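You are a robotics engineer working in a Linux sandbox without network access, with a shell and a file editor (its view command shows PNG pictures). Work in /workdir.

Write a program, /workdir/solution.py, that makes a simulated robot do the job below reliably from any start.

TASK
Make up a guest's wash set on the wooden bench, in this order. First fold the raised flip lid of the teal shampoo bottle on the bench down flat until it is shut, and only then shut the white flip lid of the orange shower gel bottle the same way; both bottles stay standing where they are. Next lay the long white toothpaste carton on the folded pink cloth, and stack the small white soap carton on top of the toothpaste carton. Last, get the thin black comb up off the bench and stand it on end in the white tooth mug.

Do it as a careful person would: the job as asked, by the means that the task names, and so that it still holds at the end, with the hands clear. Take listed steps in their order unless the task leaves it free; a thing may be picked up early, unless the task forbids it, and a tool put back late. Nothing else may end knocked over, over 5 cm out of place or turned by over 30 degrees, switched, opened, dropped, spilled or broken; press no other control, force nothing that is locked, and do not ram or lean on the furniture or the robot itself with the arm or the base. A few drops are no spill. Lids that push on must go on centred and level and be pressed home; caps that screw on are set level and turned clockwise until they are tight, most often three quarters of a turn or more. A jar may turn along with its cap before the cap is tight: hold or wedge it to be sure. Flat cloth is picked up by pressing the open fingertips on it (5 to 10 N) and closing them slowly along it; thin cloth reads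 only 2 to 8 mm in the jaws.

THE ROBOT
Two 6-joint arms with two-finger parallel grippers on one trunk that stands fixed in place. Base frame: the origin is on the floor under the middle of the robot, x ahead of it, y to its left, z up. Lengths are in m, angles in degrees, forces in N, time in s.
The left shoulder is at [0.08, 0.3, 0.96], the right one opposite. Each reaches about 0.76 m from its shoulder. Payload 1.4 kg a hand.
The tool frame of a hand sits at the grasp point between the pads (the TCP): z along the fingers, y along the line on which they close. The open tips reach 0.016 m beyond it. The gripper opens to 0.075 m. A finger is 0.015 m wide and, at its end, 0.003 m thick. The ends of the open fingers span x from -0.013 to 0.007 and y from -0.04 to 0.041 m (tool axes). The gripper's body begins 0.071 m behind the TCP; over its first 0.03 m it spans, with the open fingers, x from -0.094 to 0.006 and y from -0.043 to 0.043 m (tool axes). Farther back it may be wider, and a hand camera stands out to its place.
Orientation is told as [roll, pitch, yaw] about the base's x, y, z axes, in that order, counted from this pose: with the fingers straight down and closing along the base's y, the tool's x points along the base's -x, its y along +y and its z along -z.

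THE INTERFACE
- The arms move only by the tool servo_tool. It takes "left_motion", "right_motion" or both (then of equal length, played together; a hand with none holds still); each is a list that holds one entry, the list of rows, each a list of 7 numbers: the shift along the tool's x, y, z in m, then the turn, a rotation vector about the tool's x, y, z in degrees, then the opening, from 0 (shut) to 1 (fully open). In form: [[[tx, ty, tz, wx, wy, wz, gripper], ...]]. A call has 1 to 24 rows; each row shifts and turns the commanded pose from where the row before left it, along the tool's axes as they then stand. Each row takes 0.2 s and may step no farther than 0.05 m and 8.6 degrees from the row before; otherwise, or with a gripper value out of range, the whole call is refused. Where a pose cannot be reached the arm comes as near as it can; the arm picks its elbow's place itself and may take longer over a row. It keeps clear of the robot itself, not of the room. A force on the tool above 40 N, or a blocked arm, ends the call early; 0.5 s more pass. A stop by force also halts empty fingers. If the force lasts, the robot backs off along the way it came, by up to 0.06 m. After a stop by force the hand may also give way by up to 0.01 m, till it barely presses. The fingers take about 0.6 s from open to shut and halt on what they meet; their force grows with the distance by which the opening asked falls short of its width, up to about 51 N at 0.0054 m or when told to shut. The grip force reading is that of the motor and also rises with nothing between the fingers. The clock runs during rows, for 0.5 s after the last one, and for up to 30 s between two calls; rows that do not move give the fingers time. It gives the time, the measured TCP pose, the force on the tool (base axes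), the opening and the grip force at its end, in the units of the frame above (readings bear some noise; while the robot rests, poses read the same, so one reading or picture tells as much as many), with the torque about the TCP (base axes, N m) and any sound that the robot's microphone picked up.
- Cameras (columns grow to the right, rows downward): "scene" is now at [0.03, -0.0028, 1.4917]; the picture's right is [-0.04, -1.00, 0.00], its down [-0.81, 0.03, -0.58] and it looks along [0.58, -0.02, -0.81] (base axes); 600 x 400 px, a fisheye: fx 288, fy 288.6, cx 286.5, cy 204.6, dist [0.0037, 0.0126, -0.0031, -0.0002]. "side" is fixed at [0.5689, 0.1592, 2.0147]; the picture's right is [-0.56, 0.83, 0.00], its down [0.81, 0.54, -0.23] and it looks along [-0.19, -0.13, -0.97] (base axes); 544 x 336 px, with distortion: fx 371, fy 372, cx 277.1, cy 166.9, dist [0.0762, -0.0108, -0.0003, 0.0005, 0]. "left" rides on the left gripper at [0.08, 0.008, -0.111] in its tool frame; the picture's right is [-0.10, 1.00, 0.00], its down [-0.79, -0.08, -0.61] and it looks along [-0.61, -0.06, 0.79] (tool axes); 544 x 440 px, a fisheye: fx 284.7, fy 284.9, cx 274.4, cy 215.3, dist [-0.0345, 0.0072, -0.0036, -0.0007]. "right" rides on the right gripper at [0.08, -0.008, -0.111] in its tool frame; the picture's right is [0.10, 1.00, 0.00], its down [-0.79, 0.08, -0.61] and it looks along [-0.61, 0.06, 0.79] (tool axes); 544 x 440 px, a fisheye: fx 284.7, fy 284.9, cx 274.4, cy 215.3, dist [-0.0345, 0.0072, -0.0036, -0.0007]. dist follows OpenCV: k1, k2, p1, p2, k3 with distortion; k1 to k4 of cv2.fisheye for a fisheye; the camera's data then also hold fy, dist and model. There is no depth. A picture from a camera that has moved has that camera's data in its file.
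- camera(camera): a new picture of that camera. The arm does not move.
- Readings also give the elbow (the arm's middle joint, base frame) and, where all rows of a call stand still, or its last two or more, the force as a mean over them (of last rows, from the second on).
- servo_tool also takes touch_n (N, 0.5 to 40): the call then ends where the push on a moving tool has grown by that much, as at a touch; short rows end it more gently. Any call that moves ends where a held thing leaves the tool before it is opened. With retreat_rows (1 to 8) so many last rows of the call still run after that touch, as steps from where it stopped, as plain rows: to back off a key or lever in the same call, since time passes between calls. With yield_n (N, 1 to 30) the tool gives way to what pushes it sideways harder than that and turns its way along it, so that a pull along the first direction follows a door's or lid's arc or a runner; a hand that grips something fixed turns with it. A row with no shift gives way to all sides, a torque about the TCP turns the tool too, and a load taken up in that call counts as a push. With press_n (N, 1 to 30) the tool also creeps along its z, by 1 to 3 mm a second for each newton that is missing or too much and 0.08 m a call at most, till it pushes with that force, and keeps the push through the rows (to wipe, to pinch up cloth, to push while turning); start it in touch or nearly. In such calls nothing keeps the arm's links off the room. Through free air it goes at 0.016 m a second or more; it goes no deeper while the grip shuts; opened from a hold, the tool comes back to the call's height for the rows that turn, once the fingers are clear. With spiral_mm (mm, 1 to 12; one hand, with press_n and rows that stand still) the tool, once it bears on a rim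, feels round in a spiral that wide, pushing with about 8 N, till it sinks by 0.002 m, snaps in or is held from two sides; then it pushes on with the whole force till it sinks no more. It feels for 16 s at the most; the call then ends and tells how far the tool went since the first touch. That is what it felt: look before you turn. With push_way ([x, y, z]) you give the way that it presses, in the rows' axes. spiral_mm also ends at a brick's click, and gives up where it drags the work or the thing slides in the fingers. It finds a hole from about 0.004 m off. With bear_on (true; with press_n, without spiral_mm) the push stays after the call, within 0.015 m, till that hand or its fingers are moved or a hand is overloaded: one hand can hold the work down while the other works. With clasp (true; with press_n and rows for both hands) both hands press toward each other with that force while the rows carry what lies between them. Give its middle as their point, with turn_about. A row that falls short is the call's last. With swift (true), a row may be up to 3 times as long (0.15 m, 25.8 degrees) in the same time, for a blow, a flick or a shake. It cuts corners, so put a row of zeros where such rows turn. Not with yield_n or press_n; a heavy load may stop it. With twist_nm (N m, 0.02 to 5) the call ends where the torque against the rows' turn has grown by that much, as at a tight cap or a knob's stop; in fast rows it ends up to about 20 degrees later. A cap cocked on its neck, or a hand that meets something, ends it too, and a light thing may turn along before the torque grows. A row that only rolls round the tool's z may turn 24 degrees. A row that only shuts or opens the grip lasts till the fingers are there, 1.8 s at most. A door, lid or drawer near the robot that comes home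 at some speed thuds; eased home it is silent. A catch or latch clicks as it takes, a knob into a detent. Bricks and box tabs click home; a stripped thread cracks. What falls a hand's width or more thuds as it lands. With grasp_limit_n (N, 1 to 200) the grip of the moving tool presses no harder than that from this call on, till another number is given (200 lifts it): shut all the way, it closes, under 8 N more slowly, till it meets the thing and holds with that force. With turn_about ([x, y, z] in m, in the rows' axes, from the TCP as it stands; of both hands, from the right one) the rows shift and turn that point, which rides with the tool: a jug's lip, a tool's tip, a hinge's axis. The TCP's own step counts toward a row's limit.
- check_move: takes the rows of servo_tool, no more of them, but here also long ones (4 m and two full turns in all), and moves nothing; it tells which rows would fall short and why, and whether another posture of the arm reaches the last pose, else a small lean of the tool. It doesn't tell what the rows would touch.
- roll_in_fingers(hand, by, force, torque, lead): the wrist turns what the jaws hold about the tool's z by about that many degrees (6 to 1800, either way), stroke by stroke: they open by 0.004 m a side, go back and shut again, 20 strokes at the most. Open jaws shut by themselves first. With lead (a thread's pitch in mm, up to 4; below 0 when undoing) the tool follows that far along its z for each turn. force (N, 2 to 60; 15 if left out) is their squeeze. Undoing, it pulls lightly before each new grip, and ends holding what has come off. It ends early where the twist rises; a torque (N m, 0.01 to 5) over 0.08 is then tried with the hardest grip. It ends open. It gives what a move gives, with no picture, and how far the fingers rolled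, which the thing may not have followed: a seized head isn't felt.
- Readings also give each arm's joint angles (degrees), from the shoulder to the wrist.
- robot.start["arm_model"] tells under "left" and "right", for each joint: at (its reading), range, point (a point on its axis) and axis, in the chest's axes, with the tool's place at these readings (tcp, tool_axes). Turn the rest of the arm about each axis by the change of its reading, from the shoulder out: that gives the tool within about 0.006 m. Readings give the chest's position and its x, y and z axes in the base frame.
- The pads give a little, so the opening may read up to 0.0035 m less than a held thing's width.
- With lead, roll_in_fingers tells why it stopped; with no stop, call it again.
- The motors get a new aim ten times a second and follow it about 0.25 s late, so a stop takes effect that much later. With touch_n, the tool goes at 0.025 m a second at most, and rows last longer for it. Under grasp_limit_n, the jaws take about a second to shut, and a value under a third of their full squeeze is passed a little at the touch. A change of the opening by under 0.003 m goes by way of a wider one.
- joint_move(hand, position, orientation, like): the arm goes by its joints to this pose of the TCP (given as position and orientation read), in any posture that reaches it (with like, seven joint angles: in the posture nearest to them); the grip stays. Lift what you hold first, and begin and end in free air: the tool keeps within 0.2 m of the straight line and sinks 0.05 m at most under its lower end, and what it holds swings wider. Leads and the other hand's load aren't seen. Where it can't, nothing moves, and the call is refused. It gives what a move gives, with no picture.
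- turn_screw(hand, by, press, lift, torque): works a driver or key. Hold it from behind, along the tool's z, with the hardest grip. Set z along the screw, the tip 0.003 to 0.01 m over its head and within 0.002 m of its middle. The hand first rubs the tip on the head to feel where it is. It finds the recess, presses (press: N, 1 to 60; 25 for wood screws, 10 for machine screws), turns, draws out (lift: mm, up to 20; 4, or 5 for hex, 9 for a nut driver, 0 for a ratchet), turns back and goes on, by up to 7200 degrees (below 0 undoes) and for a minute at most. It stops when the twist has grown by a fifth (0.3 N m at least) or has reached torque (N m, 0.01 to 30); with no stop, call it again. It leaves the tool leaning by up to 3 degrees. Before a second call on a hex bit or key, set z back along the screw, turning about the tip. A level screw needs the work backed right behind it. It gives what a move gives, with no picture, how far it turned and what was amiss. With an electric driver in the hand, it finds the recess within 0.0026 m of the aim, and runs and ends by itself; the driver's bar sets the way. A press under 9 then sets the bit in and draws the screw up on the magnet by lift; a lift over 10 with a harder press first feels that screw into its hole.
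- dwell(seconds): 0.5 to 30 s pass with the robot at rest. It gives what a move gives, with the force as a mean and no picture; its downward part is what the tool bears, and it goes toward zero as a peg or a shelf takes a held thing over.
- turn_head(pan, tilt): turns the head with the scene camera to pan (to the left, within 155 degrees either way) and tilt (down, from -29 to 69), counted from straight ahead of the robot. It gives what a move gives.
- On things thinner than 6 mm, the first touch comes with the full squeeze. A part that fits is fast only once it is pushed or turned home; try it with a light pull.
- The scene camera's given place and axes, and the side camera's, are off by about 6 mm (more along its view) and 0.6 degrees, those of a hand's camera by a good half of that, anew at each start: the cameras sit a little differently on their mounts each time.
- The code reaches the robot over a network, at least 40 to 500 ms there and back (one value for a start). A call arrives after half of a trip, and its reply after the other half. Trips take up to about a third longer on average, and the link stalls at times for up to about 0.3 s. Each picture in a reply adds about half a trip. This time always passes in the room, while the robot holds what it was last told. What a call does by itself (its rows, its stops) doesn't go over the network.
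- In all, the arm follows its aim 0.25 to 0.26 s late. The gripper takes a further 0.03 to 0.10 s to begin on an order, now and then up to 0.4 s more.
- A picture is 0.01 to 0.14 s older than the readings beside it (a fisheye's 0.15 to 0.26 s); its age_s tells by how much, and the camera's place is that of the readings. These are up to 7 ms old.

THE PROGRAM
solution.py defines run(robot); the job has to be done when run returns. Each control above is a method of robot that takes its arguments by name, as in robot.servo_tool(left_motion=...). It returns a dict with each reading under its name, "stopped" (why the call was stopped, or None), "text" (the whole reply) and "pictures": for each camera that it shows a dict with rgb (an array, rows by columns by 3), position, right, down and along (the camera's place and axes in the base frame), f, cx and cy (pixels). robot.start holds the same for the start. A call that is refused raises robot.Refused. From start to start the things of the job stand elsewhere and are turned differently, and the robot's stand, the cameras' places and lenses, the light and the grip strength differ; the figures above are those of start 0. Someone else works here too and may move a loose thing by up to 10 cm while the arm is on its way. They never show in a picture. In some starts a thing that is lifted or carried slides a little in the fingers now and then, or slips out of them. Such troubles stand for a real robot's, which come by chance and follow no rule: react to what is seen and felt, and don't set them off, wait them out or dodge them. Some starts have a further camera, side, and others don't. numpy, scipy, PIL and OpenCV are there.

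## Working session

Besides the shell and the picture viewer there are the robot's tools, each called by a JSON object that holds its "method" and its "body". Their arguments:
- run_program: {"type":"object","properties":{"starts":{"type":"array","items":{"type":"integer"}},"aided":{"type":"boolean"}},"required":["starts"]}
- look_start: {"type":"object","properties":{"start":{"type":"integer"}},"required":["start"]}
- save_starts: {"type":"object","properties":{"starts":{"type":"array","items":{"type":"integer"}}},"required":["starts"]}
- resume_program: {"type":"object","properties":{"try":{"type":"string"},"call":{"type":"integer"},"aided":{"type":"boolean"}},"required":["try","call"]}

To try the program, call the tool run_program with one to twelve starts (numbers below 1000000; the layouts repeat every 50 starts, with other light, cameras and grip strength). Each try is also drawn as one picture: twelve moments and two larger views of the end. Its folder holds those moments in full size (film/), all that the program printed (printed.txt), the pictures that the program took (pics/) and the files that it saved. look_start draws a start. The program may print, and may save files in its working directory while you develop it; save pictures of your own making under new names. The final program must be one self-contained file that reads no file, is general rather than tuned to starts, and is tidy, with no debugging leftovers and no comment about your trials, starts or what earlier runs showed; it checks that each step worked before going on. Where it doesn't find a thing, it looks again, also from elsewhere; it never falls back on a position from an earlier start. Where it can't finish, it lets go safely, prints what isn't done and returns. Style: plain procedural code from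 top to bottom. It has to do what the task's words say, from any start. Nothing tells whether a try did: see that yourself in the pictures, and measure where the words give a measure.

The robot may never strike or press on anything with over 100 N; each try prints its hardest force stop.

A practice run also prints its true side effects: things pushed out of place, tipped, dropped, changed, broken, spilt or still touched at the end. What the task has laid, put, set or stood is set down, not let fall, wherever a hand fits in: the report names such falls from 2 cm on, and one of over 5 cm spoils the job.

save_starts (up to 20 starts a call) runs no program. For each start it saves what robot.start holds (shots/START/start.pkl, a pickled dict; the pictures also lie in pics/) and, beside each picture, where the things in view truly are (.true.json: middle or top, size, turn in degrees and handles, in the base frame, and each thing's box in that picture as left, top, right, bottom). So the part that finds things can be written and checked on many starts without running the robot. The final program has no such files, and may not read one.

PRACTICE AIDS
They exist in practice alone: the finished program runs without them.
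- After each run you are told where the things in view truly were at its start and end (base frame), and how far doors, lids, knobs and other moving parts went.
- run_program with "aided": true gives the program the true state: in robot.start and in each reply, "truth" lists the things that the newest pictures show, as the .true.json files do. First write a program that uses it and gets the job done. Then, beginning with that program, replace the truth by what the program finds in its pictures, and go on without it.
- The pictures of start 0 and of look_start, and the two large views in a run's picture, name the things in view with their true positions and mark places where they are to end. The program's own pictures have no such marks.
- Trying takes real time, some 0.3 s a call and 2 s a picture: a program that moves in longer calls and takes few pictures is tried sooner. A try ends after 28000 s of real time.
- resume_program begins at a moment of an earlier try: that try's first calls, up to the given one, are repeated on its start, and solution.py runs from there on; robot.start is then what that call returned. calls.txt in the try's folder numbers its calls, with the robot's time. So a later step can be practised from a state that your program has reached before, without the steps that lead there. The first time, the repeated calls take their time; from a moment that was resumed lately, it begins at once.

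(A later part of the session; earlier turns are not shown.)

```bash
cd /workdir && cat mk.sh && wc -l src/*.py && cat src/a_model.py src/b_belief.py
```

```text
#!/bin/sh
cd /workdir
if [ "$1" = final ]; then cat src/?_*.py | grep -v '#DBG' | sed -e :a -e '/^\n*$/{$d;N;ba' -e '}' > solution.py; else cat src/?_*.py dev/hooks.py > solution.py; fi
python -c "import ast;ast.parse(open('solution.py').read())" && wc -l solution.py
  217 src/a_model.py
  175 src/b_belief.py
  316 src/c_vision.py
  326 src/d_plan.py
  188 src/e_move.py
  336 src/f_task.py
 1558 total
"""Make up a guest's wash set: shut two flip lids, stack two cartons on the cloth, stand the comb in the mug.

The outlines of the things in the pictures feed one Kalman filter, which holds where the things are and how
far the arms and cameras lie from their readings. Grasps and paths are chosen against that model of the bench.
Poses are 4 x 4 matrices in the base frame; lengths are in metres and angles in radians.
"""
import copy
import itertools

import cv2
import numpy as np
from scipy.sparse.csgraph import dijkstra
from scipy.spatial import ConvexHull
from scipy.spatial.transform import Rotation

HANDS = ("left", "right")
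DEG = np.pi / 180
BENCH_TOP = 0.85
FULL_GAP = 0.075
X, Y, Z = 0, 1, 2


# ---------------------------------------------------------------- poses

def shift(x=0.0, y=0.0, z=0.0):
    offset = np.stack(np.broadcast_arrays(x, y, z), -1)
    pose = np.tile(np.eye(4), offset.shape[:-1] + (1, 1))
    pose[..., :3, 3] = offset
    return pose


def turn(axis, angle):
    i, j = (axis + 1) % 3, (axis + 2) % 3
    pose = np.tile(np.eye(4), np.shape(angle) + (1, 1))
    pose[..., i, i] = pose[..., j, j] = np.cos(angle)
    pose[..., j, i], pose[..., i, j] = np.sin(angle), -np.sin(angle)
    return pose


def inverse(pose):
    return np.linalg.inv(pose)


def placed(pose, points):
    return points @ np.swapaxes(pose[..., :3, :3], -1, -2) + pose[..., None, :3, 3]


def length(vectors):
    return np.sqrt(np.einsum("...i,...i", vectors, vectors))


def unit(vectors):
    return vectors / (length(vectors)[..., None] + 1e-12)


def heading(pose):
    return np.arctan2(pose[..., 1, 0], pose[..., 0, 0])


def difference(start, end):
    """The shift and the rotation vector from one pose to another, in the axes of the first."""
    step = inverse(start) @ end
    return step[..., :3, 3], Rotation.from_matrix(step[..., :3, :3]).as_rotvec()


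def combinations(*values):
    return np.array(list(itertools.product(*values)), float).T


DOWN = turn(Y, np.pi)


# ---------------------------------------------------------------- the arms' geometry

SHOULDER = {"left": shift(0.06, 0.3, 0.96), "right": shift(0.06, -0.3, 0.96)}
OFFSET, UPPER_ARM, FOREARM, WRIST = 0.02, 0.264, 0.2523, 0.0738
JOINTS = ((shift(), Z), (shift(x=OFFSET), Y), (shift(z=UPPER_ARM), Y), (shift(z=FOREARM), Y),
          (shift(z=WRIST), X), (shift(), Z))
FLANGE = shift(0.044, 0.0, 0.1668)
LOWEST = np.array([-140, -88, 18, -74, -88, -118]) * DEG
HIGHEST = np.array([140, 118, 161, 101.7, 88, 118]) * DEG
PARKED = {"left": np.array([70, 0, 85, 85, 0, 0]) * DEG, "right": np.array([-70, 0, 85, 85, 0, 0]) * DEG}


def links(hand, joints):
    """The frames of the six links, then that of the tool."""
    frames, frame = [], SHOULDER[hand]
    for i, (offset, axis) in enumerate(JOINTS):
        frame = frame @ offset @ turn(axis, joints[..., i])
        frames.append(frame)
    return frames + [frame @ FLANGE]


def joints_for(hand, pose):
    """The joint angles for a tool pose; one that lies too far gives a straight elbow."""
    wrist = inverse(SHOULDER[hand]) @ pose @ inverse(FLANGE)
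    azimuth = np.arctan2(wrist[..., 1, 3], wrist[..., 0, 3])
    wrist = turn(Z, -azimuth) @ wrist
    pitch = np.arctan2(wrist[..., 0, 2], wrist[..., 2, 2]) % (2 * np.pi)
    yaw = -np.arcsin(np.clip(wrist[..., 1, 2], -1, 1))
    roll = heading(turn(X, -yaw) @ turn(Y, -pitch) @ wrist)
    out = wrist[..., 0, 3] - OFFSET - WRIST * np.sin(pitch)
    up = wrist[..., 2, 3] - WRIST * np.cos(pitch)
    bend = np.clip((out ** 2 + up ** 2 - UPPER_ARM ** 2 - FOREARM ** 2) / (2 * UPPER_ARM * FOREARM), -1, 1)
    elbow = np.arccos(bend)
    shoulder = np.arctan2(out, up) - np.arctan2(FOREARM * np.sin(elbow), UPPER_ARM + FOREARM * bend)
    return np.stack([azimuth, shoulder, elbow, pitch - shoulder - elbow, yaw, roll], -1)


def joint_room(joints):
    return np.minimum(joints - LOWEST, HIGHEST - joints).min(-1)


def joint_twists(hand, joints):
    """What a unit turn of each joint does to the tool: rows of (shift at the base's origin, turn)."""
    frames = links(hand, joints)
    axes = np.stack([frame[..., :3, axis] for frame, (_, axis) in zip(frames, JOINTS)], -2)
    origins = np.stack([frame[..., :3, 3] for frame in frames[:6]], -2)
    return np.concatenate([np.cross(origins, axes), axes], -1)


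def weight_levers(hand, joints):
    """The lever of the hand's weight about each joint, which is what makes the joint sag."""
    twists = joint_twists(hand, joints)
    middle = placed(links(hand, joints)[-1], np.array([[-0.044, 0.0, -0.11]]))
    return -(twists[..., :3] + np.cross(twists[..., 3:], middle))[..., Z]


# ---------------------------------------------------------------- shapes, as convex solids

def block(xs, ys, zs):
    return combinations(xs, ys, zs).T


def box(size_x, size_y, height, corner=0.0):
    xs, ys, inset = np.array([-size_x, size_x]) / 2, np.array([-size_y, size_y]) / 2, np.array([corner, -corner])
    return np.concatenate([block(xs, ys + inset, (0, height)), block(xs + inset, ys, (0, height))])


def drum(*rings):
    """Points on level rings, each given as (height, radius along x, radius along y, squareness)."""
    angles = np.arange(24) * np.pi / 12
    circle = np.stack([np.cos(angles), np.sin(angles)], -1)
    return np.concatenate([np.c_[np.sign(circle) * abs(circle) ** (2 / power) * [along_x, along_y], np.full(24, z)]
                           for z, along_x, along_y, power in rings])


def solid(points, colour=None, radius=0.0):
    """The hull of some points grown by a radius: its planes, its edges in short pieces, and points all over it."""
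    points = np.array(points, float)
    ball = unit(block(*[(-1, 0, 1)] * 3))
    hull = ConvexHull((points[:, None] + radius * ball).reshape(-1, 3) if radius else points)
    ends, faces = [], []
    for face, corner in itertools.product(range(len(hull.simplices)), range(3)):
        other = hull.neighbors[face, corner]
        if colour and other > face and not np.allclose(hull.equations[face], hull.equations[other], atol=1e-6):
            a, b = hull.points[np.delete(hull.simplices[face], corner)]
            marks = np.linspace(a, b, 2 + int(length(b - a) / 0.02))
            ends += list(zip(marks, marks[1:]))
            faces += [hull.equations[[face, other]]] * (len(marks) - 1)
    between = np.linspace(points[:, None], points[None], 16).reshape(-1, 3)
    skin = np.concatenate([np.unique(points, axis=0),
                           between[np.unique(np.round(between / 0.018), axis=0, return_index=True)[1]]])
    middle = (hull.min_bound + hull.max_bound) / 2
    return {"colour": colour, "radius": radius, "planes": np.unique(hull.equations.round(5), axis=0),
            "ends": np.array(ends), "faces": np.array(faces), "skin": skin,
            "middle": middle, "size": length(hull.points - middle).max()}


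SHAMPOO, GEL, CLOTH, MUG = "shampoo bottle", "shower gel bottle", "pink cloth", "tooth mug"
PASTE, SOAP, COMB, BENCH = "toothpaste carton", "soap carton", "comb", "bench"
THINGS = (SHAMPOO, GEL, CLOTH, MUG, COMB, PASTE, SOAP)

# A thing's own frame lies in the middle of its foot. A bottle's hinge is on its -x side.
SIZE = {SHAMPOO: (0.044, 0.076, 0.196), GEL: (0.042, 0.068, 0.177), CLOTH: (0.161, 0.168, 0.02),
        MUG: (0.057, 0.057, 0.1), PASTE: (0.185, 0.042, 0.038), SOAP: (0.092, 0.062, 0.034),
        COMB: (0.175, 0.04, 0.004)}
CAP_RADIUS = {SHAMPOO: 0.0203, GEL: 0.0197}
SHAPES = {
    SHAMPOO: [solid(drum((0.0, 0.019, 0.035, 2.6), (0.006, 0.022, 0.0374, 2.6), (0.14, 0.022, 0.0374, 2.6),
                         (0.15, 0.021, 0.0345, 2.5), (0.16, 0.0195, 0.028, 2.3), (0.172, 0.018, 0.02, 2)), "teal or label"),
              solid(drum((0.17, 0.0195, 0.0195, 2), (0.181, 0.0203, 0.0203, 2), (0.196, 0.0203, 0.0203, 2)), "teal or shade")],
    GEL: [solid(drum((0.0, 0.018, 0.031, 2.6), (0.006, 0.021, 0.0337, 2.6), (0.035, 0.021, 0.0337, 2.6),
                     (0.073, 0.02, 0.03, 2.6)), "orange or label"),
          solid(drum((0.07, 0.02, 0.03, 2.6), (0.105, 0.021, 0.0337, 2.6), (0.12, 0.021, 0.0333, 2.6),
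                     (0.13, 0.02, 0.0303, 2.5), (0.15, 0.018, 0.0207, 2.1), (0.162, 0.0165, 0.0165, 2)), "orange or label"),
          solid(drum((0.162, 0.0197, 0.0197, 2), (0.177, 0.0197, 0.0197, 2)), "bright")],
    CLOTH: [solid(box(0.156, 0.163, 0.017), "pink")],
    MUG: [solid(drum((0.0, 0.0285, 0.0285, 2), (0.1, 0.035, 0.035, 2)), "white")],
    PASTE: [solid(box(*SIZE[PASTE]), "striped")],
    SOAP: [solid(box(0.0905, 0.0605, 0.0335, corner=0.003), "white")],
    COMB: [solid(box(*SIZE[COMB]), "black")],
    BENCH: [solid(block((0.0, 0.5), (-0.55, 0.55), (-0.03, 0.0)), "wood")],
}
LIDS = {name: solid(drum((0.0, radius, radius, 2), (0.009, radius, radius, 2)) + [radius, 0, 0], colour)
        for (name, radius), colour in zip(CAP_RADIUS.items(), ("teal or shade", "bright"))}
HINGES = {name: shift(-radius, 0.0, SIZE[name][Z]) for name, radius in CAP_RADIUS.items()}
LID_OPEN = 110 * DEG
# All that the comb can take up over the mug's mouth, whichever way it leans.
COMB_SWAY = solid(drum((0.1, 0.03, 0.03, 2), (0.18, 0.058, 0.058, 2)))

FINGERTIP = np.array([[0.006, 0, 0.016], [0.005, 0.002, 0.016], [-0.005, 0, 0.016], [-0.005, 0.002, 0.016],
                      [0.007, 0, 0.01], [0.007, 0.003, 0.01], [-0.009, 0, 0.012],
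                      [0.007, 0, -0.012], [0.007, 0.007, -0.012], [-0.027, 0, -0.012], [-0.027, 0.005, -0.012]])
FINGER_ROOT = np.concatenate([FINGERTIP[-4:], block((-0.088, 0.007), (0.0, 0.024), (-0.062, -0.05))])
FINGERS = [(side, solid(points * [1, side, 1], colour))
           for side in (-1, 1) for points, colour in ((FINGERTIP, "dark"), (FINGER_ROOT, None))]
LINK_SHAPES = [(1, solid([[0, 0, 0], [0, 0, UPPER_ARM]], radius=0.055)),
               (2, solid([[0, 0, 0], [-0.04, 0, 0.06], [0, 0, FOREARM]], radius=0.045)),
               (3, solid([[0, 0, 0], [-0.055, 0, 0.02], [-0.068, 0, WRIST], [0, 0, WRIST]], radius=0.038)),
               (6, solid([[-0.044, 0, -0.17], [-0.044, 0, -0.11]], radius=0.033)),
               (6, solid(block((-0.094, 0.006), (-0.043, 0.043), (-0.085, -0.06)))),
               (6, solid(block((-0.096, -0.07), (-0.016, 0.016), (-0.102, -0.085)))),
               (6, solid([[0.088, -0.008, -0.122], [0.088, 0.008, -0.122], [0.0, 0, -0.125]], radius=0.022))]
TRUNK = [solid(block((-0.08, 0.185), (-0.42, 0.42), (0.7, 0.9))), solid(block((-0.07, 0.04), (-0.05, 0.05), (0.9, 1.6)))]


# ---------------------------------------------------------------- what the robot believes

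# A body has seven unknowns: its shift, its turn, and how much wider than its shape it looks.
# An arm has eighteen: for each joint a fixed error, a sag under weight, and play that changes as it moves.
BODIES = THINGS + (BENCH, "scene", "left", "right", "left fingers", "right fingers")
SLOTS = {name: 7 * i + np.arange(7) for i, name in enumerate(BODIES)}
ARM_SLOTS = {hand: 7 * len(BODIES) + 18 * i + np.arange(18) for i, hand in enumerate(HANDS)}
UNKNOWNS = 7 * len(BODIES) + 36
JOINT_PLAY = 0.25 * DEG
SAG = np.array([1e-4, 0.015, 0.02, 0.08, 0.15, 1e-4])
ROUGHNESS = {CLOTH: 0.004, SHAMPOO: 0.0004, GEL: 0.0006, COMB: 0.0003}
SHADED_FOOT = 0.0012

# How unsure a pose is: shifts along and turns about the axes of the base, or of the hand that holds the thing.
JUST_FOUND = (0.012, 0.012, 0.0005, 0.3 * DEG, 0.3 * DEG, 8 * DEG)
DISTURBED = (0.012, 0.012, 0.005, 5 * DEG, 5 * DEG, 8 * DEG)
SET_DOWN = (0.005, 0.005, 0.004, 2 * DEG, 2 * DEG, 3 * DEG)
IN_FINGERS = (0.008, 0.0015, 0.008, 2 * DEG, 4 * DEG, 2 * DEG)

belief = {}
arms = {}
cameras = {}
terrain = {}


def read_pose(reply, hand):
    roll, pitch, yaw = np.radians(reply[hand + "_orientation"])
    return shift(*reply[hand + "_position"]) @ turn(Z, yaw) @ turn(Y, pitch) @ turn(X, roll) @ DOWN


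def read_camera(picture):
    pose = shift(*picture["position"])
    pose[:3, :3] = Rotation.from_matrix(np.array([picture[key] for key in ("right", "down", "along")]).T).as_matrix()
    return pose


def put(name, pose, doubt, holder=None):
    """Take a body to be at this pose, in the base frame or a hand's, and forget what was known of its place."""
    slots = SLOTS[name][:6]
    belief["pose"][name], belief["holder"][name] = pose.copy(), holder
    belief["cov"][slots, :] = belief["cov"][:, slots] = 0
    belief["cov"][slots, slots] = np.square(doubt)


def blur(name, distance, angle):
    slots = SLOTS[name][:6]
    belief["cov"][slots, slots] += np.square([distance] * 3 + [angle] * 3)


def begin(start):
    belief.update(pose={}, holder={}, lid={SHAMPOO: LID_OPEN, GEL: LID_OPEN}, missing=set(THINGS), handled=set(),
                  wider=dict.fromkeys(BODIES, 0.0), joint={hand: np.zeros(18) for hand in HANDS},
                  cov=np.eye(UNKNOWNS) * 0.0007 ** 2)
    terrain["height"] = np.zeros(TERRAIN_GRID.shape[:2])
    cameras["scene"] = {"mount": read_camera(start["pictures"]["scene"]), "tints": 0}
    put("scene", cameras["scene"]["mount"], [0.006] * 3 + [0.6 * DEG] * 3)
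    for hand in HANDS:
        pose = read_pose(start, hand)
        joints = joints_for(hand, pose)
        arms[hand] = {"joints": joints, "aim": joints, "droop": np.zeros(6), "way": np.zeros(6),
                      "opening": 1.0, "gap": start[hand + "_finger_gap"]}
        cameras[hand] = {"mount": inverse(pose) @ read_camera(start["pictures"][hand]), "tints": 0}
        put(hand, cameras[hand]["mount"], [0.0035] * 3 + [0.4 * DEG] * 3, hand)
        put(hand + " fingers", shift(), [0.001, 0.0002, 0.001] + [0.1 * DEG] * 3, hand)
        slots = ARM_SLOTS[hand]
        belief["cov"][slots, slots] = np.square(np.r_[[1.5 * DEG] * 6, SAG, [JOINT_PLAY] * 6])


def joint_error(hand, joints):
    fixed, sag, play = belief["joint"][hand].reshape(3, 6)
    return fixed + sag * weight_levers(hand, joints) + play


def true_joints(hand):
    return arms[hand]["joints"] + joint_error(hand, arms[hand]["joints"])


def tool(hand):
    return links(hand, true_joints(hand))[-1]


def pose_of(name):
    holder = belief["holder"][name]
    return tool(holder) @ belief["pose"][name] if holder else belief["pose"][name]


def held_by(hand):
    return next((name for name in THINGS if belief["holder"].get(name) == hand), None)


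def note_joints(hand, pose):
    """Take in a new reading of the tool's pose. What was known of the play fades as the joints turn."""
    joints = joints_for(hand, pose)
    kept = np.exp(-abs(joints - arms[hand]["joints"]).max() / 0.6)
    slots = ARM_SLOTS[hand][12:]
    belief["joint"][hand][12:] *= kept
    belief["cov"][slots, :] *= kept
    belief["cov"][:, slots] *= kept
    belief["cov"][slots, slots] += (1 - kept ** 2) * JOINT_PLAY ** 2
    arms[hand]["joints"] = joints


def twists_of(name):
    """How a body moves with each unknown: a column of (shift at the base's origin, turn) for each."""
    twists, holder = np.zeros((6, UNKNOWNS)), belief["holder"][name]
    axes = tool(holder)[:3, :3] if holder else np.eye(3)
    twists[:3, SLOTS[name][:3]] = axes
    twists[:, SLOTS[name][3:6]] = np.r_[np.cross(pose_of(name)[:3, 3], axes.T).T, axes]
    if holder:
        by_joint = joint_twists(holder, true_joints(holder)).T
        levers = weight_levers(holder, arms[holder]["joints"])
        twists[:, ARM_SLOTS[holder]] = np.c_[by_joint, by_joint * levers, by_joint]
    return twists


def correct(change):
    for name, pose in belief["pose"].items():
        part = change[SLOTS[name]]
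        pose[:3, 3] += part[:3]
        pose[:3, :3] = Rotation.from_rotvec(part[3:6]).as_matrix() @ pose[:3, :3]
        belief["wider"][name] += part[6]
    for hand in HANDS:
        belief["joint"][hand] += change[ARM_SLOTS[hand]]


def comb_may_be_in_mug():
    return COMB in belief["handled"] and COMB not in belief["pose"]


def thing_solids(leave_out=()):
    """The things whose place is known, as (owner, solid, pose)."""
    items = []
    for name in THINGS:
        if name in belief["pose"] and name not in leave_out:
            pose = pose_of(name)
            items += [(name, part, pose) for part in SHAPES[name]]
            if name in LIDS:
                items.append((name, LIDS[name], pose @ HINGES[name] @ turn(Y, -belief["lid"][name])))
    if comb_may_be_in_mug() and COMB not in leave_out:
        items.append((COMB, COMB_SWAY, pose_of(MUG)))
    return items


def finger_solids(hand, pose, gap):
    return [(hand + " fingers", part, pose @ shift(y=side * gap / 2)) for side, part in FINGERS]


def link_solids(hand, frames):
    return [(hand + " arm", part, frames[link]) for link, part in LINK_SHAPES]


def robot_solids(camera):
    """The parts of the robot that can stand in a camera's view."""
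    items = []
    for hand in HANDS:
        parts = link_solids(hand, links(hand, true_joints(hand)))
        items += parts[:-1] if hand == camera else parts
        items += finger_solids(hand, pose_of(hand + " fingers"), arms[hand]["gap"])
    return items


def in_from_edge(poses):
    return (inverse(pose_of(BENCH)) @ poses)[..., X, 3]


def lies_over(name, point, margin=0.0):
    local = placed(inverse(pose_of(name)), point[None])[0]
    return bool(np.all(abs(local[:2]) < np.array(SIZE[name][:2]) / 2 + margin))


def surface_under(point):
    on_cloth = CLOTH in belief["pose"] and lies_over(CLOTH, point)
    return BENCH_TOP + SIZE[CLOTH][Z] * on_cloth
```

```bash
cd /workdir && cat src/c_vision.py
```

```text
# ---------------------------------------------------------------- pictures

WOOD_TINT = np.array([0.195, -0.28])
TERRAIN_GRID = np.dstack(np.meshgrid(np.arange(0.25, 1.0, 0.01), np.arange(-0.6, 0.6, 0.01), BENCH_TOP, indexing="ij"))

# The colours that a thing shows at some heights above its foot.
COLUMNS = {SHAMPOO: ((0.0, "not wood"), (0.06, "not wood"), (0.12, "teal"), (0.14, "teal")),
           GEL: ((0.0, "not wood"), (0.05, "not wood"), (0.095, "orange"), (0.115, "orange")),
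           CLOTH: ((0.005, "pink"), (0.015, "pink")),
           MUG: ((0.0, "white"), (0.033, "white"), (0.066, "white"), (0.1, "white")),
           PASTE: ((0.0, "striped"), (0.019, "striped"), (0.038, "printed")),
           SOAP: ((0.0, "white"), (0.017, "white"), (0.034, "printed")),
           COMB: ((0.002, "black"),)}
WITHIN_REACH = 0.45


def ramp(value, low, high):
    return np.clip((value - low) / (high - low), 0, 1)


def colour_maps(camera, rgb):
    """How much each pixel looks like each colour, with the camera's cast judged by the grey room and the wood."""
    logs = np.log(cv2.GaussianBlur(rgb, (0, 0), 0.7) + 6)
    tint, light = logs[..., [0, 2]] - logs[..., [1]], logs.mean(2)
    counts = np.histogram2d(*tint[light > np.log(35)].T, bins=160, range=[[-0.8, 0.8]] * 2)[0]
    cameras[camera]["tints"] = tints = cameras[camera]["tints"] + cv2.GaussianBlur(counts, (0, 0), 2.5) + 1e-3
    paired = (np.sqrt(tints) * np.roll(tints, -np.round(WOOD_TINT * 100).astype(int), (0, 1)))[50:110, 50:110]
    tint -= (np.array(np.unravel_index(paired.argmax(), paired.shape)) - 29.5) / 100
    warm = tint @ WOOD_TINT / (WOOD_TINT @ WOOD_TINT)
    rosy = tint @ [-WOOD_TINT[1], WOOD_TINT[0]] / (WOOD_TINT @ WOOD_TINT)
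    wood = ramp(warm, 0.35, 0.75) * ramp(warm, 2.2, 1.6) * ramp(abs(rosy), 0.7, 0.4)
    lit_wood = light[(wood > 0.9) & (warm > 0.8) & (light > np.percentile(light, 97) - 1.1)]
    light -= np.percentile(lit_wood if lit_wood.size > 500 else light, 70)
    green = ramp(rosy - 0.8 * np.minimum(warm, 0), -0.45, -0.8)
    plain = ramp(warm, 0.85, 0.5) * ramp(warm, -1.3, -0.7) * ramp(rosy, 0.7, 0.35) * (1 - green)
    teal, orange = ramp(warm, -0.4, -1.2) * ramp(rosy, -0.4, -0.9), ramp(warm, 1.4, 2.2)
    white, bright = plain * ramp(light, -1.2, -0.7), plain * ramp(light, -0.6, -0.15)
    label, shade = 0.45 * (1 - wood) + 0.1 * bright, 0.5 * (1 - wood) * (1 - bright)
    maps = {"wood": wood, "not wood": 1 - wood, "pink": ramp(rosy, 0.35, 0.8), "white": white, "bright": bright,
            "striped": np.maximum(white, teal), "printed": np.maximum(bright * ramp(warm, 0.5, 0.3), teal),
            "dark": plain * ramp(light, -0.2, -0.7), "black": ramp(warm, 0.98, 0.68) * ramp(light, 0.2, -0.1),
            "teal": teal, "teal or label": np.maximum(teal, label), "teal or shade": np.maximum(teal, shade),
            "orange": orange, "orange or label": np.maximum(orange, label)}
    seam = cv2.getStructuringElement(cv2.MORPH_ELLIPSE, (5, 5))
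    maps = {colour: cv2.morphologyEx(image.astype(np.float32), cv2.MORPH_CLOSE, seam) for colour, image in maps.items()}
    return dict(maps, light=light.astype(np.float32))


def view_of(camera, picture):
    pose = read_camera(picture)
    if camera in HANDS:
        note_joints(camera, pose @ inverse(cameras[camera]["mount"]))
    elif not np.allclose(pose, cameras[camera]["mount"], atol=0.002):
        moved = pose @ inverse(cameras[camera]["mount"]) @ belief["pose"][camera]
        put(camera, moved, [0.005] * 3 + [0.5 * DEG] * 3)
        cameras[camera]["mount"] = pose
    rgb = picture["rgb"].astype(np.float32)
    return {"camera": camera, "lens": picture, "rgb": rgb, "maps": colour_maps(camera, rgb)}


def project(view, eye, points):
    """The pixels of points through a fisheye lens at the pose eye, and whether they lie in the picture."""
    lens, local = view["lens"], (points - eye[:3, 3]) @ eye[:3, :3]
    angle = np.arctan2(length(local[..., :2]), local[..., Z])
    bent = angle * np.polyval(list(lens["dist"])[::-1] + [1], angle ** 2)
    pixels = unit(local[..., :2]) * bent[..., None] * [lens["f"], lens["fy"]] + [lens["cx"], lens["cy"]]
    inside = np.all((pixels > 4) & (pixels < np.array(view["rgb"].shape[1::-1]) - 5), -1)
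    return pixels, inside & (angle < 57 * DEG)


def sample(image, pixels):
    return cv2.remap(image, pixels.astype(np.float32), None, cv2.INTER_LINEAR, borderMode=cv2.BORDER_REPLICATE)


def crosses(part, pose, origin, points, margin, beyond):
    """Whether the sight lines from an origin to points, or on beyond them, pass through a solid grown by a margin."""
    origin, rays = (origin - pose[:3, 3]) @ pose[:3, :3], (points - origin) @ pose[:3, :3]
    margin, beyond = np.broadcast_to(margin, rays.shape[:-1]), np.broadcast_to(beyond, rays.shape[:-1])
    middle = part["middle"] - origin
    hit = middle @ middle - (unit(rays) @ middle) ** 2 < (part["size"] + 2 * abs(margin)) ** 2
    normals = part["planes"][:, :3].T
    slopes = rays[hit] @ normals + 1e-12
    meets = (margin[hit][:, None] - origin @ normals - part["planes"][:, 3]) / slopes
    enter, leave = np.where(slopes < 0, meets, 0).max(1, initial=0), np.where(slopes > 0, meets, 9).min(1, initial=9)
    hit[hit] = (enter < leave) & ((enter < 1) | beyond[hit])
    return hit


def covered(origin, points, items, margin, beyond=False):
    hits = [crosses(part, pose, origin, points, margin, beyond) for _, part, pose in items]
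    return np.any(hits + [np.zeros(points.shape[:-1], bool)], 0)


def silhouette(part, pose, origin):
    """Points on a solid's outline as seen from an origin, about a degree apart, with the way outward at each."""
    facing = part["faces"] @ inverse(pose) @ np.r_[origin, 1] > 0
    a, b = placed(pose, part["ends"][facing[:, 0] != facing[:, 1]].swapaxes(0, 1))
    spans = length(np.cross(unit(a - origin), unit(b - origin))) + 1e-9
    spacing = min(0.02, spans.sum() / 40 + 1e-3)
    marks = np.arange(spacing / 2, spans.sum(), spacing)
    edge = np.searchsorted(np.cumsum(spans), marks)
    points = b[edge] + (a - b)[edge] * ((np.cumsum(spans)[edge] - marks) / spans[edge])[:, None]
    outward = unit(np.cross((b - a)[edge], points - origin))
    middle = placed(pose, part["middle"][None])
    return points, outward * np.sign(((points - middle) * outward).sum(1))[:, None]


def outlines(view):
    """The points on the bodies' outlines that lie in view, and which of them ought to stand out from their ground."""
    camera = view["camera"]
    eye = pose_of(camera)
    items = thing_solids() + robot_solids(camera) + [(BENCH, SHAPES[BENCH][0], pose_of(BENCH))]
    shown = [(owner, part["colour"], *silhouette(part, pose, eye[:3, 3])) for owner, part, pose in items
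             if owner in THINGS + (BENCH, camera + " fingers") and part["colour"]]
    owners, colours = (np.concatenate([np.full(len(entry[2]), entry[i]) for entry in shown]) for i in (0, 1))
    points, outward = (np.concatenate([entry[i] for entry in shown]) for i in (2, 3))
    keep = project(view, eye, points)[1]
    keep &= (owners != BENCH) | (placed(inverse(pose_of(BENCH)), points)[:, X] < 1e-4)
    rays = points - eye[:3, 3]
    ground = eye[:3, 3] + rays * ((BENCH_TOP - eye[Z, 3]) / np.minimum(rays[:, Z], -1e-6))[:, None]
    ground = placed(inverse(pose_of(BENCH)), ground)
    on_wood = (ground[:, X] > 0.008) & (ground[:, X] < 0.45) & (abs(ground[:, Y]) < 0.6)
    for owner, part, pose in items:
        if owner not in (BENCH, CLOTH):
            own = owners == owner
            keep &= ~crosses(part, pose, eye[:3, 3], points, np.where(own, -0.0004, 0.003), own)
            on_wood &= own | ~crosses(part, pose, eye[:3, 3], points, 0.003, True)
    plain = on_wood | np.isin(owners, (SHAMPOO, GEL, CLOTH))
    keep &= plain | ~np.isin(owners, [name for name in THINGS if belief["holder"].get(name)])
    return owners[keep], colours[keep], points[keep], outward[keep], plain[keep]


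def find_edges(view, colours, pixels, normals, reach):
    """How far along its normal, within reach, each outline point's colour ends, and whether it does."""
    def across(image, where, steps):
        line = pixels[where, None] + normals[where, None] * steps[..., None]
        sideways = normals[where, None, ::-1] * [1, -1]
        return sum(sample(image, line + k * sideways) for k in (-1.5, 0, 1.5)) / 3

    steps = np.arange(-int(reach.max()) - 4, int(reach.max()) + 5)
    profiles = np.zeros((len(pixels), len(steps)))
    for colour in set(colours):
        profiles[colours == colour] = across(view["maps"][colour], colours == colour, steps)
    fall = sum(np.roll(profiles, k, 1) - np.roll(profiles, -k, 1) for k in (1, 2, 3)) / 3
    nearness = abs(steps) / (reach[:, None] + 1)
    best = np.argmax(fall * np.exp(-nearness ** 2 / 2) * (nearness <= 1), 1)
    offsets, fine = steps[best].astype(float), np.linspace(-2.5, 2.5, 11)
    for _ in range(2):
        shades = across(view["rgb"], slice(None), offsets[:, None] + fine)
        change = shades[:, -1:] - shades[:, :1]
        outside = ((shades - shades[:, :1]) * change).sum(2) / (length(change) ** 2 + 1e-6)
        offsets += 2.5 - np.trapezoid(np.clip(outside, 0, 1), fine, axis=1)
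    return offsets, (fall[np.arange(len(best)), best] > 0.28) & (length(change[:, 0]) > 10)


def fit(view):
    """Correct the belief by a picture. Gives, for each body, how many outline points match and how many should."""
    camera, information, total = view["camera"], np.linalg.inv(belief["cov"]), np.zeros(UNKNOWNS)
    for widest in (40, 28, 18, 11, 7, 4, 3):
        owners, colours, points, outward, plain = outlines(view)
        if not len(points):
            return dict.fromkeys(BODIES, (0, 0))
        eye = pose_of(camera)
        pixels = project(view, eye, points)[0]
        along, away = (project(view, eye, points + 1e-5 * way)[0] - pixels
                       for way in (unit(np.cross(outward, points - eye[:3, 3])), outward))
        normals = unit(along[:, ::-1] * [1, -1])
        scale = (normals * away).sum(1) / 1e-5
        normals, scale = normals * np.sign(scale)[:, None], abs(scale)
        slopes, wider, rough = np.zeros((len(points), UNKNOWNS)), np.zeros(len(points)), np.zeros(len(points))
        for name in set(owners):
            own = owners == name
            slopes[own] = np.c_[outward[own], np.cross(points[own], outward[own])] @ (twists_of(name) - twists_of(camera))
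            slopes[own, SLOTS[name][6]] = 1
            at_foot = placed(inverse(pose_of(name)), points[own])[:, Z] < 0.004
            wider[own] = belief["wider"][name]
            rough[own] = ROUGHNESS.get(name, 0.0) + SHADED_FOOT * (at_foot & np.isin(colours[own], ("white", "striped")))
        slopes, wider, rough = slopes * scale[:, None], wider * scale, rough * scale
        reach = np.clip(3 * np.sqrt(((slopes @ belief["cov"]) * slopes).sum(1)), 3, widest) + 2 * rough
        offsets, found = find_edges(view, colours, pixels + normals * wider[:, None], normals, reach)
        scatter, change = np.maximum(reach / 5, 0.7) + rough, np.zeros(UNKNOWNS)
        for _ in range(6):
            weights = found / (scatter ** 2 + (offsets - slopes @ change) ** 2) / 4
            curvature = information + slopes.T @ (slopes * weights[:, None])
            change = np.linalg.solve(curvature, slopes.T @ (weights * offsets) - information @ total)
        total += change
        correct(change)
    belief["cov"] = np.linalg.inv(curvature)
    matched = found & (abs(offsets - slopes @ change) < 1.2 + 0.0004 * scale + 1.5 * rough)
    # A carton's side in deep shade takes on the tint of the wood.
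    plain &= ~np.isin(owners, (PASTE, SOAP)) | (sample(view["maps"]["light"], (pixels - 3 * normals)[None])[0] > -0.45)
    view['dbg'] = (pixels, matched, plain, found, owners)  #DBG
    return {name: (int(matched[owners == name].sum()), int((matched | plain)[owners == name].sum())) for name in BODIES}


def search(view, name, xs, ys):
    """The likeliest poses, within these ranges of x and y, at which a thing could stand in a picture."""
    cell, eye = 0.004, pose_of(view["camera"])
    grid = np.dstack(np.meshgrid(np.arange(*xs, cell), np.arange(*ys, cell), BENCH_TOP, indexing="ij"))
    others = thing_solids((name, CLOTH)) + robot_solids(view["camera"])
    if name != CLOTH and CLOTH in belief["pose"]:
        on_cloth = np.all(abs(placed(inverse(pose_of(CLOTH)), grid)[..., :2]) < np.array(SIZE[CLOTH][:2]) / 2, -1)
        grid[on_cloth, Z] += SIZE[CLOTH][Z] / 2
    filled, seen = np.ones(grid.shape[:2]), np.zeros(grid.shape[:2])
    for height, colour in COLUMNS[name]:
        points = grid + [0, 0, height]
        pixels, clear = project(view, eye, points)
        clear[clear] = ~covered(eye[:3, 3], points[clear], others, 0.004, beyond=True)
        filled = np.minimum(filled, np.where(clear, sample(view["maps"][colour], pixels), 1))
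        seen += clear / len(COLUMNS[name])
    evidence = (filled - 0.5) * np.where(filled > 0.5, seen, 1) * (grid[..., X] > pose_of(BENCH)[X, 3])
    marks = np.arange(-34, 35) * cell
    patch = np.dstack(np.meshgrid(marks, marks, 0, indexing="ij"))
    yaws = np.zeros(1) if name in (SHAMPOO, GEL, MUG) else np.arange(-90, 90, 6) * DEG
    scores = []
    for yaw in yaws:
        local = abs(placed(turn(Z, -yaw), patch)[..., :2]) - np.array(SIZE[name][:2]) / 2
        ends, sides = (local[..., X] > 0) & (local[..., Y] < 0), (local[..., X] < 0) & (local[..., Y] > 0)
        inside, near = local.max(-1) < -0.002, (local.max(-1) > 0.003) & (local.max(-1) < 0.015)
        kernel = inside / inside.sum() - sum((rim & near) / (rim & near).sum() for rim in (ends, sides)) / 2
        scores.append(cv2.filter2D(evidence, -1, kernel, borderType=cv2.BORDER_CONSTANT))
    scores, poses = np.array(scores) * (abs(grid[..., Y]) < 0.57), []
    while len(poses) < 3 and scores.max() > 0.45:
        k, i, j = np.unravel_index(scores.argmax(), scores.shape)
        poses.append(shift(*grid[i, j, :2], surface_under(grid[i, j]) if name != CLOTH else BENCH_TOP) @ turn(Z, yaws[k]))
        scores[:, length(grid - grid[i, j]) < 0.035] = 0
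    return poses


def find_bench(view):
    xs = np.arange(0.2, 0.8, 0.003)
    grid = np.dstack(np.meshgrid(xs, np.arange(-0.3, 0.3, 0.005), BENCH_TOP - 0.03, indexing="ij"))
    wood = sample(view["maps"]["wood"], project(view, pose_of(view["camera"]), grid)[0]).mean(1)
    rise = np.convolve(wood, [1] * 5 + [-1] * 5, "same")
    put(BENCH, shift(xs[rise.argmax()], 0, BENCH_TOP), (0.01, 1e-4, 0.0003, 0.02 * DEG, 0.02 * DEG, 2 * DEG))


def merit(tally):
    return sum(matched - 0.4 * expected for matched, expected in tally.values())


def guesses(view, name, matched, expected, wanted):
    """Other poses worth trying for a thing, each as (pose, doubt, share of its outline to match, merit to gain)."""
    if belief["holder"].get(name):
        return [(belief["pose"][name], IN_FINGERS, 0.6, 3)] if expected >= 10 else []
    doubt = DISTURBED if name in belief["handled"] else JUST_FOUND
    edge = pose_of(BENCH)[X, 3]
    if name in belief["missing"]:
        same, found = [], search(view, name, (edge - 0.05, edge + WITHIN_REACH), (-0.62, 0.62))
    elif matched < max(0.9 * expected, 12) if wanted else expected >= 15 and matched < 0.6 * expected:
        x, y = pose_of(name)[:2, 3]
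        same = [(pose_of(name), doubt, 0.6, 3)] if expected >= 15 else []
        found = search(view, name, (x - 0.2, min(x + 0.2, edge + WITHIN_REACH + 0.05)), (y - 0.2, y + 0.2))
        found = [pose @ turn(Z, np.pi * (pose[:3, X] @ pose_of(name)[:3, X] < 0)) for pose in found]
    else:
        return []
    taken = [name in belief["holder"] and clutter_at(pose[:3, 3]) > 0 for pose in found]
    return same + [(pose, doubt, 0.85 if on_clutter else 0.65, 8) for pose, on_clutter in zip(found, taken)]


def take_in(view, target=None):
    """Fit a picture, seeking anew each thing that is missing or doesn't match. Gives the things that it confirms."""
    for name in set(THINGS) & set(belief["pose"]):
        blur(name, *((0.0005, 0.4 * DEG) if belief["holder"][name] else (0.0001, 0.05 * DEG)))
    prior = copy.deepcopy(belief)
    tally = fit(view)
    for name in THINGS:
        for pose, doubt, share, gain in guesses(view, name, *tally[name], name == target):
            best = copy.deepcopy(belief)
            belief.update(copy.deepcopy(prior))
            put(name, pose, doubt, belief["holder"].get(name))
            start = copy.deepcopy(belief)
            trial = fit(view)
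            if confirmed(trial, name, share) and merit(trial) > merit(tally) + gain + 0.08 * trial[name][1]:
                prior, tally = start, trial
            else:
                belief.update(best)
    if merit(tally) <= 0:
        belief.update(prior)
        return set()
    seen = {name for name in THINGS if confirmed(tally, name)}
    belief["missing"] -= seen
    belief["missing"] |= {name for name in THINGS if tally[name][1] >= 25 and tally[name][0] < 0.25 * tally[name][1]
                          and not belief["holder"][name]}
    return seen


def confirmed(tally, name, share=0.5):
    matched, expected = tally[name]
    return matched >= max(10, share * expected) and (belief["holder"][name] or in_from_edge(pose_of(name)) > 0)


def clutter_at(points):
    cells = np.round((points[..., :2] - TERRAIN_GRID[0, 0, :2]) / 0.01).astype(int)
    cells = np.clip(cells, 0, np.array(terrain["height"].shape) - 1)
    return terrain["height"][cells[..., X], cells[..., Y]]


def map_clutter(views):
    """The height of whatever else stands on the bench: what looks like neither wood nor a known thing from any side."""
    levels = np.arange(0.005, 0.26, 0.02)
    bare, strange = np.zeros((2, len(levels)) + TERRAIN_GRID.shape[:2], bool)
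    for view, eye, robot_parts in views:
        for level, height in enumerate(levels):
            points = TERRAIN_GRID + [0, 0, height]
            pixels, clear = project(view, eye, points)
            clear[clear] = ~covered(eye[:3, 3], points[clear], robot_parts, 0.01)
            clear[clear] = ~covered(eye[:3, 3], points[clear], thing_solids(), 0.01, beyond=True)
            wood = sample(view["maps"]["wood"], pixels) > 0.5
            bare[level] |= clear & wood
            strange[level] |= clear & ~wood
    standing = np.cumprod(~bare, 0) & strange & strange[0] & (TERRAIN_GRID[..., X] > pose_of(BENCH)[X, 3] + 0.02)
    height = (standing * (levels + 0.015)[:, None, None]).max(0).astype(np.float32)
    terrain["height"] = cv2.dilate(cv2.erode(height, np.ones((3, 3))), np.ones((5, 5)))
```

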